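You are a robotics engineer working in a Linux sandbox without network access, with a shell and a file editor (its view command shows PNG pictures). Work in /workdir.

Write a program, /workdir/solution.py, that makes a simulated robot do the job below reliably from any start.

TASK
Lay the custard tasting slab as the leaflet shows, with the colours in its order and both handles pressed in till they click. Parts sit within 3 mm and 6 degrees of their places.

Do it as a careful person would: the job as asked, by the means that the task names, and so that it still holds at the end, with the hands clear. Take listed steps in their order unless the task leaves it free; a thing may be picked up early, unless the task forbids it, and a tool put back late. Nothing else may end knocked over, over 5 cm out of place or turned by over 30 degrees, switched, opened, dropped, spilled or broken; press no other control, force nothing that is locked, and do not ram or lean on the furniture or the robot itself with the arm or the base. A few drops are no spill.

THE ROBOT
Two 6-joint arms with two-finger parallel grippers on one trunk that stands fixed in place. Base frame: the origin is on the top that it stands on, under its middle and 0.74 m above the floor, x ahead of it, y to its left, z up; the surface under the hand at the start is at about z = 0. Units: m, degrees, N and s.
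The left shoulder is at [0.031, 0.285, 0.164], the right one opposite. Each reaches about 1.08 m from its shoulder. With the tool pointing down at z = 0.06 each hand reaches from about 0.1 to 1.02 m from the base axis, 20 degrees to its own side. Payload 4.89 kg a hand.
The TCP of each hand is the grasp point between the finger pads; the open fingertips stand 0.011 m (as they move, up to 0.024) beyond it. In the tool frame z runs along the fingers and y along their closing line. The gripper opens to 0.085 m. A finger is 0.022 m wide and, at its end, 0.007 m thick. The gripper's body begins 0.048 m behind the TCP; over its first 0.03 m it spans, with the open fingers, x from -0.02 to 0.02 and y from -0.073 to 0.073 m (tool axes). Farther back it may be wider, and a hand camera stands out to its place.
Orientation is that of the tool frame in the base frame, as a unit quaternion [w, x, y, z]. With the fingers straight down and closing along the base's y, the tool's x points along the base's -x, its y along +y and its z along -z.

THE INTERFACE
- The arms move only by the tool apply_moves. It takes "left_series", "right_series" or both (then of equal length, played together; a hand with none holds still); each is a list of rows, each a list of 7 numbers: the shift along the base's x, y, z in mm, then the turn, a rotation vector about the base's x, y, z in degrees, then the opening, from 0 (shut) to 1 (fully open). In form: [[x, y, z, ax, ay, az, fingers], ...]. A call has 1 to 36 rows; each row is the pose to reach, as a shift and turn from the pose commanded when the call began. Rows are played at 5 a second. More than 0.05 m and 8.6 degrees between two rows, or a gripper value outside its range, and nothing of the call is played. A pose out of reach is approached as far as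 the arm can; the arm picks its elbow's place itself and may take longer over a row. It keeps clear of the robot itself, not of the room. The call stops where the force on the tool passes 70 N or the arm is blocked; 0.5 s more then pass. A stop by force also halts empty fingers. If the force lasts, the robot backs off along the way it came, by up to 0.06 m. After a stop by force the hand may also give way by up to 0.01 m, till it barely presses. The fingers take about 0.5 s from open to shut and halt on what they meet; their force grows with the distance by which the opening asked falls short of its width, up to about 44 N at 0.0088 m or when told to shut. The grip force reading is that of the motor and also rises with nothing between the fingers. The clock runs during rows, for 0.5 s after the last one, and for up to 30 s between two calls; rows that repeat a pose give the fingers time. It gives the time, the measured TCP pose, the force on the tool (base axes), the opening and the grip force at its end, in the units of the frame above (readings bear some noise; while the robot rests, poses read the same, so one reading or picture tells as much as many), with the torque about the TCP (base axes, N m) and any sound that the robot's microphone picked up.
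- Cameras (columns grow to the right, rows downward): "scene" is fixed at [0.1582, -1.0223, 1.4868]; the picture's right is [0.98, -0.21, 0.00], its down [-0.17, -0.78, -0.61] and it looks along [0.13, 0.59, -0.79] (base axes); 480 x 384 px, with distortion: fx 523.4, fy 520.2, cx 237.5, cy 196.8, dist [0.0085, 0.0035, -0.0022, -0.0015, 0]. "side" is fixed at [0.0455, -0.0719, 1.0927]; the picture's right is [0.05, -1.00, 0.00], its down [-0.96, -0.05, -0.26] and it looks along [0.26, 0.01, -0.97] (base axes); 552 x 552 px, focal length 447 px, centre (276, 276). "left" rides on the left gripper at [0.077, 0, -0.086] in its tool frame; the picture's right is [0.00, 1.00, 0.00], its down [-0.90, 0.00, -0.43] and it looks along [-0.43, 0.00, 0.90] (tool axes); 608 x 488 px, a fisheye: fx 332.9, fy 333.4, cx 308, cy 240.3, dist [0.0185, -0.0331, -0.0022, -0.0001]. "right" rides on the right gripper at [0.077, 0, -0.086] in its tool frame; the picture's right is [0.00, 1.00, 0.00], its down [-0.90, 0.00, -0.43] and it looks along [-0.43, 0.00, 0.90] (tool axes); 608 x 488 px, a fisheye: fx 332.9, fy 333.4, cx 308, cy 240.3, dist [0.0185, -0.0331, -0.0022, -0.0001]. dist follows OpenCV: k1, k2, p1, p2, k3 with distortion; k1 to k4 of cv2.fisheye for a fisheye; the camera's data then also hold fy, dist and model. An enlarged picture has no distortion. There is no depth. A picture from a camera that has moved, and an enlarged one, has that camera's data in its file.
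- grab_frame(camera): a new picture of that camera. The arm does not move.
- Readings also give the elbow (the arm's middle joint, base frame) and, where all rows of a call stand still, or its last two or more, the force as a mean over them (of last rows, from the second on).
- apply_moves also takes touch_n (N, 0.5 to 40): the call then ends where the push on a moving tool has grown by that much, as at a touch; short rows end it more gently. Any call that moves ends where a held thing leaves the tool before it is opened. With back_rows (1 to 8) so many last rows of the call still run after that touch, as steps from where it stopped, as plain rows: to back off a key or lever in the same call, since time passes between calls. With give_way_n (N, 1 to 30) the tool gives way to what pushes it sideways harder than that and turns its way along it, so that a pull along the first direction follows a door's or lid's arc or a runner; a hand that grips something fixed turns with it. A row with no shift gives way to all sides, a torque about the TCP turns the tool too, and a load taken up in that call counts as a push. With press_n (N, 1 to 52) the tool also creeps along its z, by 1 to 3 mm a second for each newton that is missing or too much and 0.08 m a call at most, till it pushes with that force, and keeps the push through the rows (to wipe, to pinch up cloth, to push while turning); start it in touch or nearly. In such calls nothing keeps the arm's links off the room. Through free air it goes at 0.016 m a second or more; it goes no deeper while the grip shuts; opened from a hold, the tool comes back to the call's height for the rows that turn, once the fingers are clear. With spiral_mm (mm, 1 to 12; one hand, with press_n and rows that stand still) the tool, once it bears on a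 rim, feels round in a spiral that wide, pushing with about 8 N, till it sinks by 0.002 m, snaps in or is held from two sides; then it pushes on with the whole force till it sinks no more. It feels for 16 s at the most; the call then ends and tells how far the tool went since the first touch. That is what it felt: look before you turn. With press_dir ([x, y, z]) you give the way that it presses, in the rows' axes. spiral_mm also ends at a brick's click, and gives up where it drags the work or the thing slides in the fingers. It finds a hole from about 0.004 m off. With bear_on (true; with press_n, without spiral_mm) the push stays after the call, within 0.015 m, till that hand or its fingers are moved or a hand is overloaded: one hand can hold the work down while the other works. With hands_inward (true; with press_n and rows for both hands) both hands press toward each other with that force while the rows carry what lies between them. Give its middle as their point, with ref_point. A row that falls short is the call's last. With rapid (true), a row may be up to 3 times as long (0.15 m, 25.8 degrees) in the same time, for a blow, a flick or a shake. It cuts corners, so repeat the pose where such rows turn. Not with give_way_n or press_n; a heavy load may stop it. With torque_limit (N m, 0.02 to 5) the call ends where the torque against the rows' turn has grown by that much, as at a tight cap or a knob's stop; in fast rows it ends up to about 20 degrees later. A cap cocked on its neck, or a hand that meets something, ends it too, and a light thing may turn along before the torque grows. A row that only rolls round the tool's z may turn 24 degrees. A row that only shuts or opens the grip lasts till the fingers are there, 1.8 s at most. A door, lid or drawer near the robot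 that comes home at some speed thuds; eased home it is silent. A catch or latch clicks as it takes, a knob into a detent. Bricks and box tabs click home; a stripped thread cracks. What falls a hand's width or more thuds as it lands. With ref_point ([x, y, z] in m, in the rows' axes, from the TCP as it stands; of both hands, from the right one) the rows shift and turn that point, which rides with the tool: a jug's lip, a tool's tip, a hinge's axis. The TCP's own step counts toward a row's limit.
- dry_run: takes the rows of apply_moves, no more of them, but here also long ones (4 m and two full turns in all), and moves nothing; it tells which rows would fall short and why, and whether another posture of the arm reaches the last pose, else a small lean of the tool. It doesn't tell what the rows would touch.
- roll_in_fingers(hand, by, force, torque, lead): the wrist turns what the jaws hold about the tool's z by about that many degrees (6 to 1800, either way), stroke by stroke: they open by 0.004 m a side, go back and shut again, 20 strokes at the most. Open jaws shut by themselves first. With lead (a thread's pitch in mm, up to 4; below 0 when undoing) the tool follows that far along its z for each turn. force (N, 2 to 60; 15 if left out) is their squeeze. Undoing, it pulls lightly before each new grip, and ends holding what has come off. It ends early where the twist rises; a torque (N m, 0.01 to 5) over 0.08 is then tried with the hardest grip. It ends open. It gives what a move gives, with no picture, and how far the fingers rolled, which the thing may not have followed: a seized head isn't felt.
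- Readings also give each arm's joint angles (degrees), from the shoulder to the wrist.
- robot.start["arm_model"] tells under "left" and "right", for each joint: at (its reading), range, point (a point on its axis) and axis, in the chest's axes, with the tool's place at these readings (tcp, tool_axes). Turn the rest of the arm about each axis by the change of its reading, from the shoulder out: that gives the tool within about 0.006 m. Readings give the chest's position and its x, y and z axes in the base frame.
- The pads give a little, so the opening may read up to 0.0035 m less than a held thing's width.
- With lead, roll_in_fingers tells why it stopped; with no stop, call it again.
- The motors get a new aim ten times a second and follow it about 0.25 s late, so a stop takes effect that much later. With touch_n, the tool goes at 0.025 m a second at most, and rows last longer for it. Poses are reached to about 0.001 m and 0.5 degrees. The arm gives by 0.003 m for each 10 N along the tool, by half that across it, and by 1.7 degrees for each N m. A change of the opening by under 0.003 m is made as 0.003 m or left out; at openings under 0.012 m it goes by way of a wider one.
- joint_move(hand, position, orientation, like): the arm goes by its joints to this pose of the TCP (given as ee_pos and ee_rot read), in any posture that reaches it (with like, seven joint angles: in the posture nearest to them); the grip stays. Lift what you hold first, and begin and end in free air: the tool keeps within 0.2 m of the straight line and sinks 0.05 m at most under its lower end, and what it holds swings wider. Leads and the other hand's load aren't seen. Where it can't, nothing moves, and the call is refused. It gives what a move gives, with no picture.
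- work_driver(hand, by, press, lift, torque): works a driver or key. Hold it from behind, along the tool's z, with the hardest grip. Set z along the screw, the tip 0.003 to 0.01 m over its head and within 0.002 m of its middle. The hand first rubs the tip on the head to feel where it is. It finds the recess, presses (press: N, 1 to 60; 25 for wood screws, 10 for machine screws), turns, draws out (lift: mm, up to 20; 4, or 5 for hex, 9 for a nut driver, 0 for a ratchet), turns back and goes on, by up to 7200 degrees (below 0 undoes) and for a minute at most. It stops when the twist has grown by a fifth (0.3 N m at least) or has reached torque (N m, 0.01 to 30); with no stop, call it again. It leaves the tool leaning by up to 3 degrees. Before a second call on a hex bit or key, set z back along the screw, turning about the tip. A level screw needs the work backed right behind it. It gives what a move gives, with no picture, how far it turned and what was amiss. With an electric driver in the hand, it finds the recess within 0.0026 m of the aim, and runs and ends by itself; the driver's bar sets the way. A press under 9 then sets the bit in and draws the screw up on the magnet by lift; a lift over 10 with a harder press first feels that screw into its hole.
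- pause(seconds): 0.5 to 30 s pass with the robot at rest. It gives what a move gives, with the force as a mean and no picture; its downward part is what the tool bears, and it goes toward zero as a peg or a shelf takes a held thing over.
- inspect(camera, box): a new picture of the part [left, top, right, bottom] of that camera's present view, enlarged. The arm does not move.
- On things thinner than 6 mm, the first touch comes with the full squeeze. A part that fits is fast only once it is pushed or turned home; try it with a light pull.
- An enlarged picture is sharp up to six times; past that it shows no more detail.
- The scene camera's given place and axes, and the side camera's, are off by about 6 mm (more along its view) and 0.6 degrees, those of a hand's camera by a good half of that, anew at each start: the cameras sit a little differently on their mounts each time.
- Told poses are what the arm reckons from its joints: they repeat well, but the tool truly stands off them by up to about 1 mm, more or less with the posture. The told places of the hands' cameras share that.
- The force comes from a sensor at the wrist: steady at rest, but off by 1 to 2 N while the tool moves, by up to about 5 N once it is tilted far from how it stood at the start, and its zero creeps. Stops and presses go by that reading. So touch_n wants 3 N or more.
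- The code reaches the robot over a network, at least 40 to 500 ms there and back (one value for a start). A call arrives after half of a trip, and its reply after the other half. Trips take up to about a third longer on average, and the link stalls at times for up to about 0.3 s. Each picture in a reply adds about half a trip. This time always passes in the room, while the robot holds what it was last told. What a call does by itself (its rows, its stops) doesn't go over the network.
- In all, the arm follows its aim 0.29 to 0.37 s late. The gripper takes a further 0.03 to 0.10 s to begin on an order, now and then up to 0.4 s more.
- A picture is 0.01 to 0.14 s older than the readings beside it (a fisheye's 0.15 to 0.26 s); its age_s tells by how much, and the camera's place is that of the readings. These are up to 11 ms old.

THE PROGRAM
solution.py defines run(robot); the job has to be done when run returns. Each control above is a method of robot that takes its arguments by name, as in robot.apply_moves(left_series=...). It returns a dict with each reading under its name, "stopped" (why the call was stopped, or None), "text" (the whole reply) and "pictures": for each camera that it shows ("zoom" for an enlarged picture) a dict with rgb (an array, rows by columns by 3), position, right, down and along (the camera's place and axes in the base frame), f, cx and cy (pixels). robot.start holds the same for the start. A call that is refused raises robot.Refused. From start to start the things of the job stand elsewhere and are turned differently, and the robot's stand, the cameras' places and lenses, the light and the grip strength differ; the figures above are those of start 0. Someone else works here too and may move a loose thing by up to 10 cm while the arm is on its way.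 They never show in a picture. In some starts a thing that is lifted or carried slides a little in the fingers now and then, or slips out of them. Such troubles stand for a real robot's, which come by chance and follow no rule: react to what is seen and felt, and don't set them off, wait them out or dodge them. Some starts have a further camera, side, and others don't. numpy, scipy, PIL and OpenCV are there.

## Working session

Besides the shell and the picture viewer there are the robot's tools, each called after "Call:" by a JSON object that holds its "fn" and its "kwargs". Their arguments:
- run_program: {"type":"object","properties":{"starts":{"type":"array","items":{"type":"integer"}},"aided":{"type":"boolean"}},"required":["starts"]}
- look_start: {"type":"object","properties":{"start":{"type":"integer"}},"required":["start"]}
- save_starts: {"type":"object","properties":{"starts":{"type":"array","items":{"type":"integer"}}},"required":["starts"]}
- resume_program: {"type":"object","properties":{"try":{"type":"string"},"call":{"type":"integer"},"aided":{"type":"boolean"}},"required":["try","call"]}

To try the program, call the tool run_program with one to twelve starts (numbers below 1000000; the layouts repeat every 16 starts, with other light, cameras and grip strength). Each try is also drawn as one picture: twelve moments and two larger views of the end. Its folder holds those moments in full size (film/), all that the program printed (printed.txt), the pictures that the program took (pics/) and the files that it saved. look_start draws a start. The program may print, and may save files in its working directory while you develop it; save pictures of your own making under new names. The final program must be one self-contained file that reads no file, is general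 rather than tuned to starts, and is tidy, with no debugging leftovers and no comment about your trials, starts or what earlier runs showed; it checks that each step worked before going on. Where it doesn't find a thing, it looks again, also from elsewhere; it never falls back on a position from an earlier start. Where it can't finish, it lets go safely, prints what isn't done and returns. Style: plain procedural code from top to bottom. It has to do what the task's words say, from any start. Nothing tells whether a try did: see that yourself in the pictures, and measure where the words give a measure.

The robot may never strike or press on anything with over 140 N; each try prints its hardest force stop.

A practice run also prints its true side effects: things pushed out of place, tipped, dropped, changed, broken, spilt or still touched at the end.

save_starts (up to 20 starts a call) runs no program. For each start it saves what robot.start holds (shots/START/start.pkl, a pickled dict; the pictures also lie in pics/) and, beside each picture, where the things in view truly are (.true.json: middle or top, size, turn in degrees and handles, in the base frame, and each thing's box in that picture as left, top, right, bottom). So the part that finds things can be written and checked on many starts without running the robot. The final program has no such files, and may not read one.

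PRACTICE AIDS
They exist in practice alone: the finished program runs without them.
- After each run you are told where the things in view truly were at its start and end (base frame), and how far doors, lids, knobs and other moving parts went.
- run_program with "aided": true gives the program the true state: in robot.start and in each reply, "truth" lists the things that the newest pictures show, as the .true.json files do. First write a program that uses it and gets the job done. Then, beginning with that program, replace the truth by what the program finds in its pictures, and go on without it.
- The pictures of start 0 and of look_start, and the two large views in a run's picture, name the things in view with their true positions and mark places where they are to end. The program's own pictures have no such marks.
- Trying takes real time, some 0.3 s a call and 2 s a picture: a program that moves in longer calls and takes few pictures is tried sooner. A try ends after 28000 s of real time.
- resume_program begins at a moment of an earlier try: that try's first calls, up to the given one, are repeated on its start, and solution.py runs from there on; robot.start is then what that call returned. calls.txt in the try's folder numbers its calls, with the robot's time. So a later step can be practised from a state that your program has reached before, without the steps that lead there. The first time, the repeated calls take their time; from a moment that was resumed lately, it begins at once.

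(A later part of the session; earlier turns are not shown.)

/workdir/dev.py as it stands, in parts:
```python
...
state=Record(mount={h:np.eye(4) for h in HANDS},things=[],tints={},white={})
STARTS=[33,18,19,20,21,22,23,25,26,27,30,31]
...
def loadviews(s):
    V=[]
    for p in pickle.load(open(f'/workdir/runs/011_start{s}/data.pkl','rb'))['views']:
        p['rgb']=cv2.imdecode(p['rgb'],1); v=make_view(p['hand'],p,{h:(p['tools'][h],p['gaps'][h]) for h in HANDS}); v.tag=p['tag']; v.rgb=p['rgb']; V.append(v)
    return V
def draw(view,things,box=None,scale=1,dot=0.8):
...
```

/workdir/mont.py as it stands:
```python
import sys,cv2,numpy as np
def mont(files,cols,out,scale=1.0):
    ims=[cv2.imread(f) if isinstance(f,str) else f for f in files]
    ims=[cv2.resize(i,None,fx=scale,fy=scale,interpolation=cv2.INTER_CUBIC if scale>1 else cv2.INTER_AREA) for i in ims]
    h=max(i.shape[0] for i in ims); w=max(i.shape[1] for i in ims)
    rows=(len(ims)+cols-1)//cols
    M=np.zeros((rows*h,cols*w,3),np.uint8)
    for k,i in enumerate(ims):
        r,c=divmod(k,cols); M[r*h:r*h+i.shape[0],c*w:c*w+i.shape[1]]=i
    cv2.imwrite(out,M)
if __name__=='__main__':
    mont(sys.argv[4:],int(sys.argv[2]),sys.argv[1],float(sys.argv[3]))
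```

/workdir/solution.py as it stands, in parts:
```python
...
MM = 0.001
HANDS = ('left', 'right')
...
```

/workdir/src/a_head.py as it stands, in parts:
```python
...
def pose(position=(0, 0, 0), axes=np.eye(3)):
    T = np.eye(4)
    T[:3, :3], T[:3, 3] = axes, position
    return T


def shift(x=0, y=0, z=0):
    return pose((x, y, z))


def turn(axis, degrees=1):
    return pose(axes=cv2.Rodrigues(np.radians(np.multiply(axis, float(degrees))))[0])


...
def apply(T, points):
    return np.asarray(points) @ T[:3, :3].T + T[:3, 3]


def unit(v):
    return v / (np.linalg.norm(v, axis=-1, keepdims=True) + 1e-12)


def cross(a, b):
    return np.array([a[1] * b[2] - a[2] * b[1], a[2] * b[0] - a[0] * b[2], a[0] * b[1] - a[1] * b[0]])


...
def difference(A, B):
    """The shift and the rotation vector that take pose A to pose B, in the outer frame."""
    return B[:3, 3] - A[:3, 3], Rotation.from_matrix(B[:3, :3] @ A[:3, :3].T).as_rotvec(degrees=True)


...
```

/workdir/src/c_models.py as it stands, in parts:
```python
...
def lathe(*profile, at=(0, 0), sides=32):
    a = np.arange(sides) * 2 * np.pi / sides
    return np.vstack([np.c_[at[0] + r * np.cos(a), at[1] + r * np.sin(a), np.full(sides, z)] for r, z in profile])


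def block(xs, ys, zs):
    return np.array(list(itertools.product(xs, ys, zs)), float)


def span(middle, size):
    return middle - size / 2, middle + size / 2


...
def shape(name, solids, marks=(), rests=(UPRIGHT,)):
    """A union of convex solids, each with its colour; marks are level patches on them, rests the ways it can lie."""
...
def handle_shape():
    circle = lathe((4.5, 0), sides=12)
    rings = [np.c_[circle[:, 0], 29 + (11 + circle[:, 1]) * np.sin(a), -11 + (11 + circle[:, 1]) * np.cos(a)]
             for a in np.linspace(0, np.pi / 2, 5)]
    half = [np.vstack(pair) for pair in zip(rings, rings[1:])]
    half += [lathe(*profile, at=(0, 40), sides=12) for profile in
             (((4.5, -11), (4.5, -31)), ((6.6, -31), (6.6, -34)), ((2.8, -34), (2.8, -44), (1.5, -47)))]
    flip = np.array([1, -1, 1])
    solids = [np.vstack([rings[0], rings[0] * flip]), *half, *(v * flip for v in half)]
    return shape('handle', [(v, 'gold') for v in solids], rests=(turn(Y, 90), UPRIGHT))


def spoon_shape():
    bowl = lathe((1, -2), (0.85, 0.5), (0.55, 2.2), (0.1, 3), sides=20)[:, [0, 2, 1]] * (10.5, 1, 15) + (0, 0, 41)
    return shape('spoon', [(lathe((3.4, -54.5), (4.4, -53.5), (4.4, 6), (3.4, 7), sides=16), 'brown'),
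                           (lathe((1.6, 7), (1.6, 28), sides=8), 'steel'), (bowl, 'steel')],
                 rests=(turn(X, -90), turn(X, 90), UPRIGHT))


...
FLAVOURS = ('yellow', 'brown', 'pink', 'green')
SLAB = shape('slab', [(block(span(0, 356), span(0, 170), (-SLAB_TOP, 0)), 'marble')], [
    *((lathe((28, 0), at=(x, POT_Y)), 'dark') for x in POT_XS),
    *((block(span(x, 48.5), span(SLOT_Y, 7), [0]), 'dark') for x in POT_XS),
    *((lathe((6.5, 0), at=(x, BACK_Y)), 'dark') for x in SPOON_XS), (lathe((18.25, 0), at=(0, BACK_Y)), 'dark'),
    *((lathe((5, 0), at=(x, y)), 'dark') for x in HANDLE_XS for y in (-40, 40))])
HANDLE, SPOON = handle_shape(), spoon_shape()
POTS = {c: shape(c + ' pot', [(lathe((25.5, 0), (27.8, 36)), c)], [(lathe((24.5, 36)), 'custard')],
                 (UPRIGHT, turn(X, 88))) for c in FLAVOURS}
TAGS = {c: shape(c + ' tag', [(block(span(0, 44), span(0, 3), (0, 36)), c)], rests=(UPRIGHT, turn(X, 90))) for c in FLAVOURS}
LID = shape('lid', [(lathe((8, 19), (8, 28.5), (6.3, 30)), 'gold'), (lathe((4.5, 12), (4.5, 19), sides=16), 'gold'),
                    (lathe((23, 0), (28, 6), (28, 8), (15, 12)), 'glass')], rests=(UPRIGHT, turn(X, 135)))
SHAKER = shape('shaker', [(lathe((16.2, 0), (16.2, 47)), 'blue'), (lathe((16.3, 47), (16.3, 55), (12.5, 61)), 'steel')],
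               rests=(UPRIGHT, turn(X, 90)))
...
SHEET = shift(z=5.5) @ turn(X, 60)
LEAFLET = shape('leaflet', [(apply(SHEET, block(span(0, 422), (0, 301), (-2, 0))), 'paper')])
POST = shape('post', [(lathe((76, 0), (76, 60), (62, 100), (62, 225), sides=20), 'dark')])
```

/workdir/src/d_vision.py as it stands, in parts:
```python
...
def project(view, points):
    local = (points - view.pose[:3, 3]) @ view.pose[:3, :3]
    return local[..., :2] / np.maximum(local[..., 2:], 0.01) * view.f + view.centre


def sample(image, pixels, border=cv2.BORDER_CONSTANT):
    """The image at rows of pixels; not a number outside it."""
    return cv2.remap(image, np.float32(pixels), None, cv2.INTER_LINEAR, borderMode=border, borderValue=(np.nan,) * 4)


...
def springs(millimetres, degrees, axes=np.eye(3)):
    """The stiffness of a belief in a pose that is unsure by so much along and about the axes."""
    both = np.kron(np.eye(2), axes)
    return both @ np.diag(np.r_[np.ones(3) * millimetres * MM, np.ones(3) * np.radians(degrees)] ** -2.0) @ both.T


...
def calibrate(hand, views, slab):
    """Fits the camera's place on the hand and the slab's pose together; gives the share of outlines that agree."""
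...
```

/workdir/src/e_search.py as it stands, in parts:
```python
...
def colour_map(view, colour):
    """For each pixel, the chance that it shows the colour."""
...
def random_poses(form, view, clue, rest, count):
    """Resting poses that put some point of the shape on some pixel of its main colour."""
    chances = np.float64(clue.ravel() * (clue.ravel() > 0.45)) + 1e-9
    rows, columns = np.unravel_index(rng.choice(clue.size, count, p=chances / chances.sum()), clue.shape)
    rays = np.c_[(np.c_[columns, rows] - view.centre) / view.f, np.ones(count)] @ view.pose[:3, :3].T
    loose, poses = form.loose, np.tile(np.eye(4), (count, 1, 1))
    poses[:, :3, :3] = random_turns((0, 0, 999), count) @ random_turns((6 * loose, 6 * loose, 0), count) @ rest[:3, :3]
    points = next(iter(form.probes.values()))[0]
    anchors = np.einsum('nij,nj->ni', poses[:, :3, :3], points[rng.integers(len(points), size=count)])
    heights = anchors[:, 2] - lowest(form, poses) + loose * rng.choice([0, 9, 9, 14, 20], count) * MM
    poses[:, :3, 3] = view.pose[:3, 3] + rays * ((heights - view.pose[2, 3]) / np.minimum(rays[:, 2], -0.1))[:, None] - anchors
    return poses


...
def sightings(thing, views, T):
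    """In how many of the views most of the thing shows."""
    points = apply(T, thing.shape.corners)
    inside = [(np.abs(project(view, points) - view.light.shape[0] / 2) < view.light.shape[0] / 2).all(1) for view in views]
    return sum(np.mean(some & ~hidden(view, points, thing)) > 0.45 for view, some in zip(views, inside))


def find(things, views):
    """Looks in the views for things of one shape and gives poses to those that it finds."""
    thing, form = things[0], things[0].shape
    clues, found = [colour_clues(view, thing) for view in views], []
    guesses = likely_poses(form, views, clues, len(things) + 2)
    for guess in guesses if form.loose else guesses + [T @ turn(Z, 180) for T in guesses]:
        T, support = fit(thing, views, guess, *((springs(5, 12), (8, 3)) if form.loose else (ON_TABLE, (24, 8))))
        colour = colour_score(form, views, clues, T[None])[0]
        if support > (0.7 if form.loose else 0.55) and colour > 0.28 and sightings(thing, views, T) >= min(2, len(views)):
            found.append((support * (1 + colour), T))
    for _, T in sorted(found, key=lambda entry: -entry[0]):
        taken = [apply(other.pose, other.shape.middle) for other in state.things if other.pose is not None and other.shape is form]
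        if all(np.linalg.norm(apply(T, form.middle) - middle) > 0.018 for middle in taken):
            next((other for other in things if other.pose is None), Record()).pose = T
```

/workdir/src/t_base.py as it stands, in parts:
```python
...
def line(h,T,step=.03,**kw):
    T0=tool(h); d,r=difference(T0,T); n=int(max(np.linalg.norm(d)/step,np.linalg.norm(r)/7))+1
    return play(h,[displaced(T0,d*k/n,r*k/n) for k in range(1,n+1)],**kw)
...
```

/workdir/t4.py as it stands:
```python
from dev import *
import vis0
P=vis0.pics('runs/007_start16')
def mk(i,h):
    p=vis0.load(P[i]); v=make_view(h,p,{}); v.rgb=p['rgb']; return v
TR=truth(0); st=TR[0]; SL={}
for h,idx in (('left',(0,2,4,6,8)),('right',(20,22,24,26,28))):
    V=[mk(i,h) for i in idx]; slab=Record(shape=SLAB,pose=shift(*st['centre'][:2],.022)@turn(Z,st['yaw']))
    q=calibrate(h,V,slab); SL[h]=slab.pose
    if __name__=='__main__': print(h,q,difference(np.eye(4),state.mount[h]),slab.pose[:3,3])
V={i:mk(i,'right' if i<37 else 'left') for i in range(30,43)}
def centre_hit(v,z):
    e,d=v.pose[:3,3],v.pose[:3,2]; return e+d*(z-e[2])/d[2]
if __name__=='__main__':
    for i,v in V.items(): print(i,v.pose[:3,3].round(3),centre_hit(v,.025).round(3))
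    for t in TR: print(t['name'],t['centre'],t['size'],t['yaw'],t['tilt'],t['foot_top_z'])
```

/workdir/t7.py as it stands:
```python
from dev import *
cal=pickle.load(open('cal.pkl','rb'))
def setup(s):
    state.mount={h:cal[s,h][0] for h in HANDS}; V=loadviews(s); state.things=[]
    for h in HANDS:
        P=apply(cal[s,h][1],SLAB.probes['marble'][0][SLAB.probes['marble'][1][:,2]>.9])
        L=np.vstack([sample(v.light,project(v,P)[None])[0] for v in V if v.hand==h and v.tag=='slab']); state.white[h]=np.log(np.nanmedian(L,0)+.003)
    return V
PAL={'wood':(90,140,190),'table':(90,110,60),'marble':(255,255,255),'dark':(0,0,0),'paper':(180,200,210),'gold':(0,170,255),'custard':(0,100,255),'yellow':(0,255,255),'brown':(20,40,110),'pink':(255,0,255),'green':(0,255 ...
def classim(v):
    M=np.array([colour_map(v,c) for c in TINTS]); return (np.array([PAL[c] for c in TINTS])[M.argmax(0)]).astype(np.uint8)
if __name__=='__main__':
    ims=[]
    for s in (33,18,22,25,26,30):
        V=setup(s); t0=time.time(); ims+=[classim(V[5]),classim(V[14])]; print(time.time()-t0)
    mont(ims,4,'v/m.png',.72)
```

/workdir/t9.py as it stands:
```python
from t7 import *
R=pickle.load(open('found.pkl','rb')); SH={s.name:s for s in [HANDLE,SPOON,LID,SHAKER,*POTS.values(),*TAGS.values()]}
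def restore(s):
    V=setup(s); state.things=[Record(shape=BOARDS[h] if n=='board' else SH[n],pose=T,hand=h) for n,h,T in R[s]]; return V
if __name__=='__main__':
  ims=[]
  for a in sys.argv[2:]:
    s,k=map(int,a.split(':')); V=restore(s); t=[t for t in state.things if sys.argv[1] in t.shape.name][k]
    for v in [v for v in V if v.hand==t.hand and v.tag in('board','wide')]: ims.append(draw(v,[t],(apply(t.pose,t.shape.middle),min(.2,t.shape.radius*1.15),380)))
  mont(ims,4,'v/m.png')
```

```bash
cd /workdir && python - <<'EOF'
s=open('src/c_models.py').read()
s=s.replace("29 + (11 + circle[:, 1]) * np.sin(a), -11 + (11 + circle[:, 1])","28 + (12 + circle[:, 1]) * np.sin(a), -12 + (12 + circle[:, 1])")
s=s.replace("(((4.5, -11), (4.5, -31)), ((6.6, -31), (6.6, -34)), ((2.8, -34), (2.8, -44), (1.5, -47)))","(((4.5, -12), (4.5, -32)), ((6.6, -32), (6.6, -36)), ((3, -36), (3, -44.5), (1.5, -47.5)))")
s=s.replace("lathe((1, -2), (0.85, 0.5), (0.55, 2.2), (0.1, 3), sides=20)[:, [0, 2, 1]] * (10.5, 1, 15) + (0, 0, 41)","lathe((1, -1.4), (0.85, 0.8), (0.55, 2.3), (0.1, 3), sides=20)[:, [0, 2, 1]] * (10.5, 1, 14.8) + (0, 0, 40.3)")
s=s.replace("(4.4, 6), (3.4, 7)","(4.4, 5.5), (3, 7)").replace("lathe((1.6, 7), (1.6, 28)","lathe((1.3, 7), (1.3, 27)")
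s=s.replace("lathe((25.5, 0), (27.8, 36))","lathe((25, 0), (28.1, 31), (28.2, 35), (27.4, 36))")
s=s.replace("block(span(0, 44), span(0, 3), (0, 36))","block(span(0, 43.6), span(0, 3), (0.4, 35.6))")
s=s.replace("lathe((8, 19), (8, 28.5), (6.3, 30))","lathe((8, 20), (8, 28.3), (6.2, 30))").replace("lathe((4.5, 12), (4.5, 19)","lathe((4.6, 13), (4.6, 20)").replace("lathe((23, 0), (28, 6), (28, 8), (15, 12))","lathe((23.5, 0), (28, 7), (28, 8.4), (15, 13))")
s=s.replace("lathe((16.2, 0), (16.2, 47))","lathe((15.7, 0), (15.7, 48))").replace("lathe((16.3, 47), (16.3, 55), (12.5, 61))","lathe((16.3, 48), (16.3, 55.6), (12.5, 61.2))")
open('src/c_models.py','w').write(s)
s=open('src/e_search.py').read()
s+='''

def take_white(hand, views, slab):
    """Takes the marble, or while the slab is not found the palest pixels, as that camera's white."""
    if slab.pose is None:
        light = views[0].light[::4, ::4].reshape(-1, 3)
        light = light[np.argsort(light.min(1))][int(0.9 * len(light)):int(0.97 * len(light))]
    else:
        points, normals = SLAB.probes['marble']
        points = apply(slab.pose, points[normals[:, 2] > 0.9])
        light = np.vstack([sample(view.light, project(view, points)[None])[0] for view in views])
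        light = light[light.max(1) <= max(0.93, np.nanpercentile(light.max(1), 15))]
    state.white[hand] = np.log(np.median(light, axis=0) + 0.003)
    for view in views:
        view.maps.clear()


def table_edge(views, starts, outward):
    """The wall in which the table ends, going outward from the starts: a plane whose normal points into the room."""
    grid = starts[:, None] + np.arange(0, 0.4, 0.005)[:, None] * outward
    chances = np.array([sample(colour_map(view, 'table'), project(view, grid)) for view in views])
    green = cv2.blur(np.nan_to_num(chances).max(0), (5, 1)) > 0.5
    ends = grid[np.arange(len(grid)), [np.flatnonzero(row).max(initial=0) for row in green]]
    sideways = cross(Z, outward)
    slopes = [(b - a) @ outward / ((b - a) @ sideways) for a, b in itertools.combinations(ends, 2)]
    normal = unit(np.clip(np.median(slopes), -0.3, 0.3) * sideways - outward)
    return np.append(normal, -np.median(ends @ normal))


def read_order(view, leaflet):
    """The flavours from left to right, as the leaflet's two pictures of the tags show them."""
    patch = block(np.arange(-5, 6), np.arange(-4, 5), [0])
    shown = np.zeros((4, 4))
    for place, height in itertools.product(range(4), (42.7, 143.1)):
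        points = apply(SHEET, patch + (-37 + 20.6 * place, height - 4.4 * place, 0)) * MM
        pixels = project(view, apply(leaflet.pose, points))[None]
        shown[place] += [np.nan_to_num(sample(colour_map(view, flavour), pixels)).mean() / 2 for flavour in FLAVOURS]
    order = linear_sum_assignment(-shown)[1]
    return [FLAVOURS[i] for i in order] if np.sort(shown[range(4), order])[1] > 0.25 else None
'''
open('src/e_search.py','w').write(s)
EOF
cat > t14.py <<'EOF'
from t8 import *
import dev
ims=[]
for s in STARTS:
    V=loadviews(s); state.mount={h:np.eye(4) for h in HANDS}; V=loadviews(s); state.things=[Record(shape=POST,pose=shift(.06,y),hand='x') for y in (.42,-.42)]; out=[s]
    slab=Record(shape=SLAB,pose=None); state.things.append(slab)
    for h,i in (('right',0),('left',8)):
        slab.pose=None; take_white(h,[V[i]],slab); w=state.white[h]; LOG.clear(); find([slab],[V[i]])
        out+=[sorted([round(q,2) for q,_ in LOG])[::-1][:4]]
        if slab.pose is None: out+=['MISSED']; slab.pose=cal[s,h][1]
        q=calibrate(h,V[i:i+4],slab); take_white(h,V[i:i+4],slab); o,r=difference(slab.pose,cal[s,h][1]); out+=[round(q,2),round(np.linalg.norm(o)*1e3,1),round(r[2],1)]
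        for v in V:
            if v.hand==h: v.pose=v.told@state.mount[h]
    lf=Record(shape=LEAFLET,pose=None); LOG.clear(); find([lf],[V[12]]); out+=[sorted([round(q,2) for q,_ in LOG])[::-1][:3]]
    if lf.pose is not None:
        out+=[lf.pose[:3,3].round(3),difference(np.eye(4),lf.pose)[1].round(1),read_order(V[12],lf)]
    out+=[table_edge(V[13:17],np.array([(x,.45,0) for x in np.linspace(.2,.55,12)]),Y).round(3),table_edge(V[13:17],np.array([(.45,y,0) for y in np.linspace(.3,.58,12)]),X).round(3)]
    print(*out); ims.append(draw(V[12],[lf],scale=.7))
mont(ims,4,'v/m.png')
EOF
python t14.py 2>&1 | sed 's/np.float64//g'
```

```text
33 [1.0, 0.71, 0.69, 0.56] 1.0 0.0 -0.0 [1.0, 0.69, 0.67, 0.66] 1.0 0.0 -0.0 [0.53, 0.53, 0.51] [ 0.056 -0.998 -0.     0.707] [-1.     0.     0.     0.675]
18 [1.0, 0.74, 0.73, 0.69] 0.97 0.0 0.0 [1.0, 0.72, 0.68, 0.54] 0.98 0.0 0.0 [0.55, 0.54, 0.54] [ 0.689  0.11  -0.005] [   0.     0.  -136.4] None [ 0.037 -0.999 -0.     0.712] [-1.     0.03   0.     0.691]
19 [1.0, 0.7, 0.67, 0.66] 0.96 0.0 -0.0 [1.0, 0.72, 0.7, 0.66] 0.96 0.0 0.0 [0.61, 0.57, 0.55] [ 0.734  0.233 -0.004] [ 0.   0.  68.5] None [-0.   -1.    0.    0.73] [-1.     0.     0.     0.705]
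20 [0.77, 0.56, 0.53, 0.51] 0.99 0.0 0.0 [0.96, 0.66, 0.51, 0.49] 0.98 0.0 0.0 [0.52, 0.5, 0.49] [-0.   -1.    0.    0.73] [-1.     0.     0.     0.685]
21 [1.0, 0.72, 0.72, 0.67] 0.96 0.0 0.0 [0.86, 0.58, 0.55, 0.53] 0.96 0.0 -0.0 [0.64, 0.63, 0.6] [ 0.537  0.295 -0.005] [ 0.   0.  94.4] None [ 0.019 -1.    -0.     0.721] [-1.   0.   0.   0.7]
22 [1.0, 0.67, 0.67, 0.58] 0.96 0.0 0.0 [1.0, 0.67, 0.65, 0.56] 0.96 0.0 -0.0 [0.86, 0.51, 0.49] [ 0.548 -0.051 -0.005] [ 0.1  0.1 90. ] None [-0.   -1.    0.    0.68] [-1.     0.     0.     0.705]
23 [1.0, 0.72, 0.71, 0.69] 0.96 0.0 -0.0 [1.0, 0.73, 0.72, 0.69] 0.96 0.0 -0.0 [0.58, 0.58, 0.57] [ 0.738  0.168 -0.005] [ 0.   0.  37.7] None [ 0.037 -0.999 -0.     0.717] [-0.995  0.102  0.     0.646]
25 [1.0, 0.72, 0.69, 0.45] 0.96 0.0 -0.0 [1.0, 0.71, 0.69, 0.69] 0.93 0.0 0.0 [0.56, 0.56, 0.5] [ 0.707  0.134 -0.004] [   0.   -0. -134.] None [-0.   -1.    0.    0.73] [-0.998  0.056  0.     0.678]
26 [1.0, 0.7, 0.68, 0.6] 0.96 0.0 0.0 [1.0, 0.71, 0.69, 0.68] 0.96 0.0 0.0 [0.57, 0.56, 0.5] [ 0.687 -0.178 -0.005] [  0.    0.  120.2] None [-0.   -1.    0.    0.63] [-1.     0.     0.     0.705]
27 [1.0, 0.71, 0.71, 0.57] 0.98 0.0 -0.0 [1.0, 0.7, 0.68, 0.63] 0.97 0.0 0.0 [0.55, 0.5, 0.48] [-0.   -1.    0.    0.68] [-0.995  0.098  0.     0.646]
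30 [1.0, 0.71, 0.7, 0.62] 0.96 0.0 0.0 [0.84, 0.55, 0.54, 0.48] 0.95 0.0 -0.0 [0.5, 0.48, 0.48] [ 0.009 -1.    -0.     0.726] [-0.995  0.103  0.     0.635]
31 [1.0, 0.71, 0.67, 0.66] 1.0 0.0 0.0 [1.0, 0.71, 0.67, 0.66] 0.99 0.0 0.0 [0.5, 0.48, 0.48] [-0.   -1.    0.    0.73] [-0.992  0.126  0.     0.642]
```

View /workdir/v/m.png

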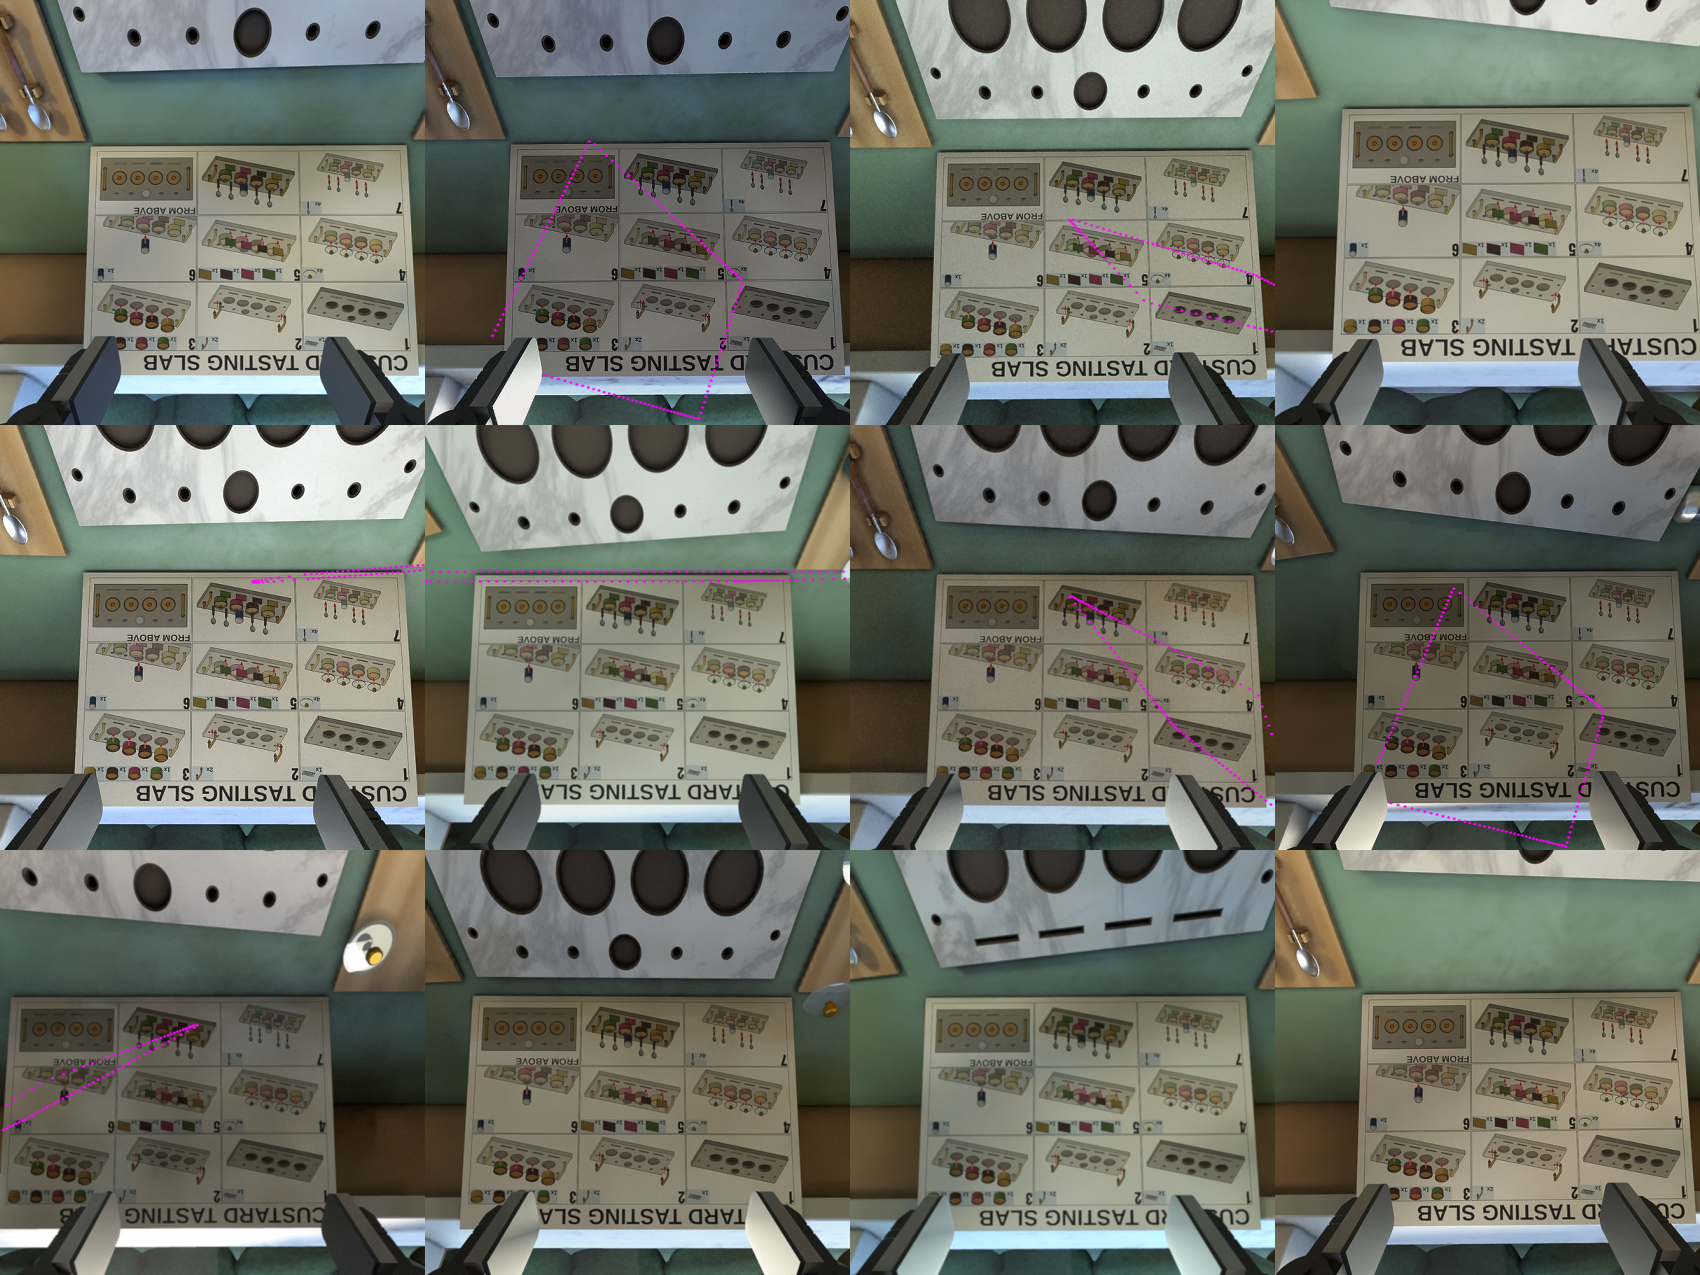

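```bash
cd /workdir
python - <<'EOF'
s=open('src/e_search.py').read()
a=s.index("def table_edge"); b=s.index("def read_order")
s=s[:a]+'''def table_edge(views, starts, outward):
    """How far outward the table's green is seen to go, from these starting points."""
    grid = starts[:, None] + np.arange(0, 0.4, 0.005)[:, None] * outward
    chances = np.array([sample(colour_map(view, 'table'), project(view, grid)) for view in views])
    green = cv2.blur(np.nan_to_num(chances).max(0), (5, 1)) > 0.5
    return np.percentile([line[np.flatnonzero(row).max(initial=0)] @ outward for line, row in zip(grid, green)], 70)


def find_leaflet(leaflet, view):
    """The paper takes the colour of the light, so it is found by its edges alone."""
    guesses = [shift(x, y) @ turn(Z, -90) for x in np.arange(0.44, 0.65, 0.04) for y in np.arange(-0.2, 0.25, 0.04)]
    T, support = max((fit(leaflet, [view], guess, springs((20, 20, 0.3), (0.1, 0.1, 3)), (30, 8)) for guess in guesses
                      if sightings(leaflet, [view], guess)), key=lambda found: found[1], default=(None, 0))
    leaflet.pose = T if support > 0.7 else None


'''+s[b:]
a=s.index("    for _, T in sorted(found"); b=s.index("def take_white")
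s=s[:a]+'''    for _, T in sorted(found, key=lambda entry: -entry[0]):
        missing = [thing for thing in things if thing.pose is None]
        if missing and not (form.loose and clashes(form, T)):
            missing[0].pose = T


'''+s[b:]
s=s.replace("def find(things","""def clashes(form, T):
    \"\"\"Whether a known part already fills much of that place.\"\"\"
    skins = [apply(other.pose, other.shape.skin) for other in state.things if other.pose is not None and other.shape.loose]
    return bool(skins) and np.mean(cKDTree(np.vstack(skins)).query(apply(T, form.skin))[0] < 3 * MM) > 0.3


def find(things""")
open('src/e_search.py','w').write(s)
s=open('t14.py').read()
s=s.replace("find([lf],[V[12]])","t0=time.time(); find_leaflet(lf,V[12]); out+=[round(time.time()-t0,1)]").replace("    for h,i in (('right',0),('left',8)):","    for h,i in (('left',8),):")
open('t14.py','w').write(s)
EOF
python t14.py 2>&1 | sed 's/np.float64//g'
```

```text
33 [1.0, 0.68, 0.68, 0.67] 1.0 0.0 -0.0 0.7 [1.0, 1.0, 1.0] [ 0.537  0.071 -0.   ] [ -0.1   0.  -89.9] ['yellow', 'brown', 'pink', 'green'] 0.735 0.678
18 [1.0, 0.72, 0.72, 0.69] 0.98 0.0 0.0 0.7 [1.0, 1.0, 1.0] [ 0.537  0.07  -0.   ] [ -0.1  -0.  -89.6] ['yellow', 'brown', 'pink', 'green'] 0.73 0.705
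19 [1.0, 0.72, 0.7, 0.67] 0.96 0.0 0.0 0.6 [1.0, 1.0, 1.0] [ 0.537  0.071 -0.   ] [ -0.1   0.  -90.1] ['yellow', 'brown', 'pink', 'green'] 0.73 0.705
20 [0.96, 0.66, 0.55, 0.52] 0.98 0.0 0.0 0.7 [1.0, 0.95, 0.95] [0.487 0.068 0.   ] [ -0.1  -0.  -89.8] ['yellow', 'brown', 'pink', 'green'] 0.73 0.685
21 [0.88, 0.58, 0.57, 0.53] 0.96 0.0 -0.0 0.6 [1.0, 1.0, 1.0] [ 0.537  0.071 -0.   ] [  0.    0.1 -90.2] ['yellow', 'brown', 'pink', 'green'] 0.734 0.7
22 [1.0, 0.67, 0.66, 0.64] 0.96 0.0 0.0 0.6 [1.0, 1.0, 1.0] [ 0.537  0.02  -0.   ] [ -0.   0. -90.] ['yellow', 'brown', 'pink', 'green'] 0.68 0.705
23 [1.0, 0.73, 0.71, 0.7] 0.96 0.0 -0.0 0.6 [1.0, 1.0, 1.0] [ 0.537  0.071 -0.   ] [ -0.1   0.  -90.1] ['yellow', 'brown', 'pink', 'green'] 0.735 0.7
25 [1.0, 0.71, 0.69, 0.6] 0.93 0.0 0.0 0.7 [1.0, 1.0, 1.0] [ 0.536  0.072 -0.   ] [  0.    0.1 -90.5] ['yellow', 'brown', 'pink', 'green'] 0.73 0.708
26 [1.0, 0.72, 0.68, 0.68] 0.96 0.0 -0.0 0.7 [1.0, 1.0, 0.95] [ 0.536 -0.031 -0.   ] [ -0.    0.  -89.9] None 0.63 0.705
27 [1.0, 0.7, 0.68, 0.63] 0.97 0.0 0.0 0.6 [1.0, 1.0, 1.0] [0.537 0.02  0.   ] [ -0.   0. -90.] ['yellow', 'brown', 'pink', 'green'] 0.68 0.7
30 [0.87, 0.55, 0.55, 0.49] 0.95 0.0 -0.0 0.6 [1.0, 1.0, 1.0] [ 0.538  0.063 -0.   ] [ -0.1  -0.  -89.9] ['yellow', 'brown', 'pink', 'green'] 0.73 0.695
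31 [1.0, 0.71, 0.66, 0.65] 0.99 0.0 -0.0 0.8 [1.0, 1.0, 1.0] [ 0.539  0.071 -0.   ] [ -0.1  -0.  -89.5] ['yellow', 'brown', 'pink', 'green'] 0.73 0.715
```

```bash
cd /workdir && ls -la . src && cat src/a_head.py src/b_kin.py
```

```text
.:
total 4628
drwxr-xr-x  8 agent agent    4096 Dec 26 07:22 .
drwxr-xr-x 22 root  root     4096 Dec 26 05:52 ..
-rw-r--r--  1 agent agent    1940 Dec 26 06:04 base.py
-rw-r--r--  1 agent agent    8005 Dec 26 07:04 cal.pkl
-rw-r--r--  1 agent agent    3350 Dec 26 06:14 cal0.py
-rw-r--r--  1 agent agent    1340 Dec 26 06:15 cal1.py
-rw-r--r--  1 agent agent     304 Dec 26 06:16 cal16.npy
-rw-r--r--  1 agent agent     384 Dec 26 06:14 cal16_0.0.npy
-rw-r--r--  1 agent agent     384 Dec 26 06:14 cal16_0.5.npy
-rw-r--r--  1 agent agent    1997 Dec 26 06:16 cal2.py
-rw-r--r--  1 agent agent 1763104 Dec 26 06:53 col.pkl
-rw-r--r--  1 agent agent 2699998 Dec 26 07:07 col2.pkl
-rw-r--r--  1 agent agent    2257 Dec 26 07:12 dev.py
-rw-r--r--  1 agent agent     810 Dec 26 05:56 ex1.py
-rw-r--r--  1 agent agent    1129 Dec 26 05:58 ex2.py
-rw-r--r--  1 agent agent     890 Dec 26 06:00 ex3.py
-rw-r--r--  1 agent agent     524 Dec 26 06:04 ex4.py
-rw-r--r--  1 agent agent    2452 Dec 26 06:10 ex5.py
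-rw-r--r--  1 agent agent   41988 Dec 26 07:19 found.pkl
-rw-r--r--  1 agent agent   35037 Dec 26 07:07 gt.pkl
-rw-r--r--  1 agent agent    1163 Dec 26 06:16 meas.py
-rw-r--r--  1 agent agent     839 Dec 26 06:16 meas2.py
-rw-r--r--  1 agent agent     615 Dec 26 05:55 mont.py
drwxr-xr-x  2 agent agent    4096 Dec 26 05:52 pics
drwxr-xr-x 37 agent agent    4096 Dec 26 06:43 runs
drwxr-xr-x 18 agent agent    4096 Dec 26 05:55 shots
-rw-r--r--  1 agent agent    9663 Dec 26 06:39 solution.py
drwxr-xr-x  2 agent agent    4096 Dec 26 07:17 src
drwxr-xr-x  3 agent agent    4096 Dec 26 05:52 start0
-rw-r--r--  1 agent agent     718 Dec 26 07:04 t1.py
-rw-r--r--  1 agent agent    2203 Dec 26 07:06 t10.py
-rw-r--r--  1 agent agent    1045 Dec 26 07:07 t11.py
-rw-r--r--  1 agent agent    1050 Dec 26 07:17 t12.py
-rw-r--r--  1 agent agent    4370 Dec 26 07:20 t13.py
-rw-r--r--  1 agent agent    1358 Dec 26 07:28 t14.py
-rw-r--r--  1 agent agent     890 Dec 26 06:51 t2.py
-rw-r--r--  1 agent agent    3860 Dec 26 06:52 t3.py
-rw-r--r--  1 agent agent     824 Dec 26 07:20 t4.py
-rw-r--r--  1 agent agent    1365 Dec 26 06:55 t5.py
-rw-r--r--  1 agent agent     481 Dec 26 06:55 t6.py
-rw-r--r--  1 agent agent    1041 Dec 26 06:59 t7.py
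-rw-r--r--  1 agent agent    1465 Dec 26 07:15 t8.py
-rw-r--r--  1 agent agent     626 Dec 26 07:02 t9.py
drwxr-xr-x  2 agent agent    4096 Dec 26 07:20 v
-rw-r--r--  1 agent agent    1296 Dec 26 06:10 vis0.py

src:
total 64
drwxr-xr-x 2 agent agent  4096 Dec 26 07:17 .
drwxr-xr-x 8 agent agent  4096 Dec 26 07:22 ..
-rw-r--r-- 1 agent agent  1643 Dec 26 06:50 a_head.py
-rw-r--r-- 1 agent agent  3449 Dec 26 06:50 b_kin.py
-rw-r--r-- 1 agent agent  6375 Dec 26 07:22 c_models.py
-rw-r--r-- 1 agent agent 11334 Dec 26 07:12 d_vision.py
-rw-r--r-- 1 agent agent 11936 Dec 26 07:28 e_search.py
-rw-r--r-- 1 agent agent  2658 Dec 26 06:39 t_base.py
-rw-r--r-- 1 agent agent  3053 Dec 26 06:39 t_data.py
-rw-r--r-- 1 agent agent  4024 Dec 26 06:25 t_phys1.py
-rw-r--r-- 1 agent agent  2446 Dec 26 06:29 t_phys2.py
"""Lays the custard tasting slab. Lengths are in metres, angles in degrees, poses are 4 x 4 matrices."""
import itertools
from types import SimpleNamespace as Record

import cv2
import numpy as np
from scipy.optimize import linear_sum_assignment
from scipy.spatial import ConvexHull, cKDTree
from scipy.spatial.transform import Rotation

MM = 0.001
HANDS = ('left', 'right')
OTHER = {'left': 'right', 'right': 'left'}
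SIDE = {'left': 1, 'right': -1}
X, Y, Z = np.eye(3)
rng = np.random.default_rng(0)


# ---------------------------------------------------------------- poses

def pose(position=(0, 0, 0), axes=np.eye(3)):
    T = np.eye(4)
    T[:3, :3], T[:3, 3] = axes, position
    return T


def shift(x=0, y=0, z=0):
    return pose((x, y, z))


def turn(axis, degrees=1):
    return pose(axes=cv2.Rodrigues(np.radians(np.multiply(axis, float(degrees))))[0])


def inverse(T):
    return pose(-T[:3, 3] @ T[:3, :3], T[:3, :3].T)


def apply(T, points):
    return np.asarray(points) @ T[:3, :3].T + T[:3, 3]


def unit(v):
    return v / (np.linalg.norm(v, axis=-1, keepdims=True) + 1e-12)


def cross(a, b):
    return np.array([a[1] * b[2] - a[2] * b[1], a[2] * b[0] - a[0] * b[2], a[0] * b[1] - a[1] * b[0]])


def angle(a, b):
    return np.degrees(np.arccos(np.clip(unit(a) @ unit(b), -1, 1)))


def difference(A, B):
    """The shift and the rotation vector that take pose A to pose B, in the outer frame."""
    return B[:3, 3] - A[:3, 3], Rotation.from_matrix(B[:3, :3] @ A[:3, :3].T).as_rotvec(degrees=True)


def displaced(T, offset, rotation=(0, 0, 0)):
    return pose(T[:3, 3] + offset, turn(rotation)[:3, :3] @ T[:3, :3])


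# ---------------------------------------------------------------- the arms and grippers

UPPER_ARM, FOREARM, WRIST_OFFSET, WRIST, HAND_LENGTH = 0.425, 0.392, 0.134, 0.1, 0.242
JOINT_LOW = np.array([-160, -85, 10, -55, 20, -168])
JOINT_HIGH = np.array([160, 100, 157, 260, 160, 168])
FULL_GAP = 0.085
DOWN = turn(Y, 180)


def shoulder(hand):
    return np.array([0.06, 0.42 * SIDE[hand], 0.164])


def arm_plane(hand, swing):
    """The directions along the arm and along its elbow's axis, for a swing in radians."""
    c, s = np.cos(swing), np.sin(swing)
    return np.array([c, s, 0]), SIDE[hand] * np.array([s, -c, 0])


def forward(hand, joints):
    """The tool's pose, and the points from the shoulder to the wrist's centre."""
    s, q = SIDE[hand], np.radians(joints)
    ahead, across = arm_plane(hand, -s * q[0])
    upper, fore, link = (np.sin(a) * ahead + np.cos(a) * Z for a in (q[1], q[1] + q[2], q[1] + q[2] - q[3] + np.pi / 2))
    chain = np.cumsum([shoulder(hand), UPPER_ARM * upper, FOREARM * fore, WRIST_OFFSET * across, WRIST * link], axis=0)
    z = np.cos(q[4]) * across + s * np.sin(q[4]) * cross(link, across)
    x = -np.cos(q[5]) * link + s * np.sin(q[5]) * cross(z, link)
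    return pose(chain[-1] + HAND_LENGTH * z, np.array([x, cross(z, x), z]).T), chain


def solve(hand, T):
    """The joint angles that reach a pose with the elbow up, or None."""
    s, x, z = SIDE[hand], T[:3, 0], T[:3, 2]
    wrist = T[:3, 3] - HAND_LENGTH * z - shoulder(hand)
    radius = np.hypot(wrist[0], wrist[1])
    if radius <= WRIST_OFFSET:
        return None
    swing = np.arctan2(wrist[1], wrist[0]) + s * np.arcsin(WRIST_OFFSET / radius)
    ahead, across = arm_plane(hand, swing)
    link = s * unit(cross(across, z))
    out, up = (wrist - WRIST * link) @ ahead, (wrist - WRIST * link)[2]
    bend = (out ** 2 + up ** 2 - UPPER_ARM ** 2 - FOREARM ** 2) / (2 * UPPER_ARM * FOREARM)
    if abs(bend) > 1:
        return None
    elbow = np.arccos(bend)
    lift = np.arctan2(out, up) - np.arctan2(FOREARM * np.sin(elbow), UPPER_ARM + FOREARM * bend)
    pitch = lift + elbow + np.pi / 2 - np.arctan2(link @ ahead, link[2]) % (2 * np.pi)
    roll = np.arctan2(s * cross(link, x) @ z, -link @ x)
    return np.degrees([-s * swing, lift, elbow, pitch, np.arccos(np.clip(z @ across, -1, 1)), roll])


def fingertip(gap):
    """How far the fingertips stand beyond the TCP."""
    return np.sqrt(0.057 ** 2 - (gap / 2 - 0.006) ** 2) - 0.033


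def gripper(gap):
    """The hand as rounded boxes in the tool frame: lower corners, upper corners and radii."""
    tip, g = fingertip(gap) / MM, gap / 2 / MM
    finger = [(-11, g, tip - 38, 11, g + 7, tip, 0), (-11, g, tip - 38, 11, g + 15, tip - 6, 0),
              (-14, g, tip - 55, 14, g + 32, tip - 38, 0), (-20, g, -70, 20, min(77, g + 50), tip - 55, 0)]
    mirrored = [(x0, -y1, z0, x1, -y0, z1, r) for x0, y0, z0, x1, y1, z1, r in finger]
    body = [(-20, -70, -90, 20, 70, -48, 0), (-55, -28, -125, 99, 28, -78, 0), (0, 0, -242, 0, 0, -120, 45),
            (0, 0, -242, 0, 0, -242, 68)]
    boxes = np.array(finger + mirrored + body) * MM
    return boxes[:, :3], boxes[:, 3:6], boxes[:, 6]


def distance_to_hand(points, T, gap):
    low, high, radii = gripper(gap)
    local = apply(inverse(T), points)[:, None]
    outside = np.maximum(low - local, local - high)
    return (np.linalg.norm(np.maximum(outside, 0), axis=2) + np.minimum(outside.max(2), 0) - radii).min(1)
```

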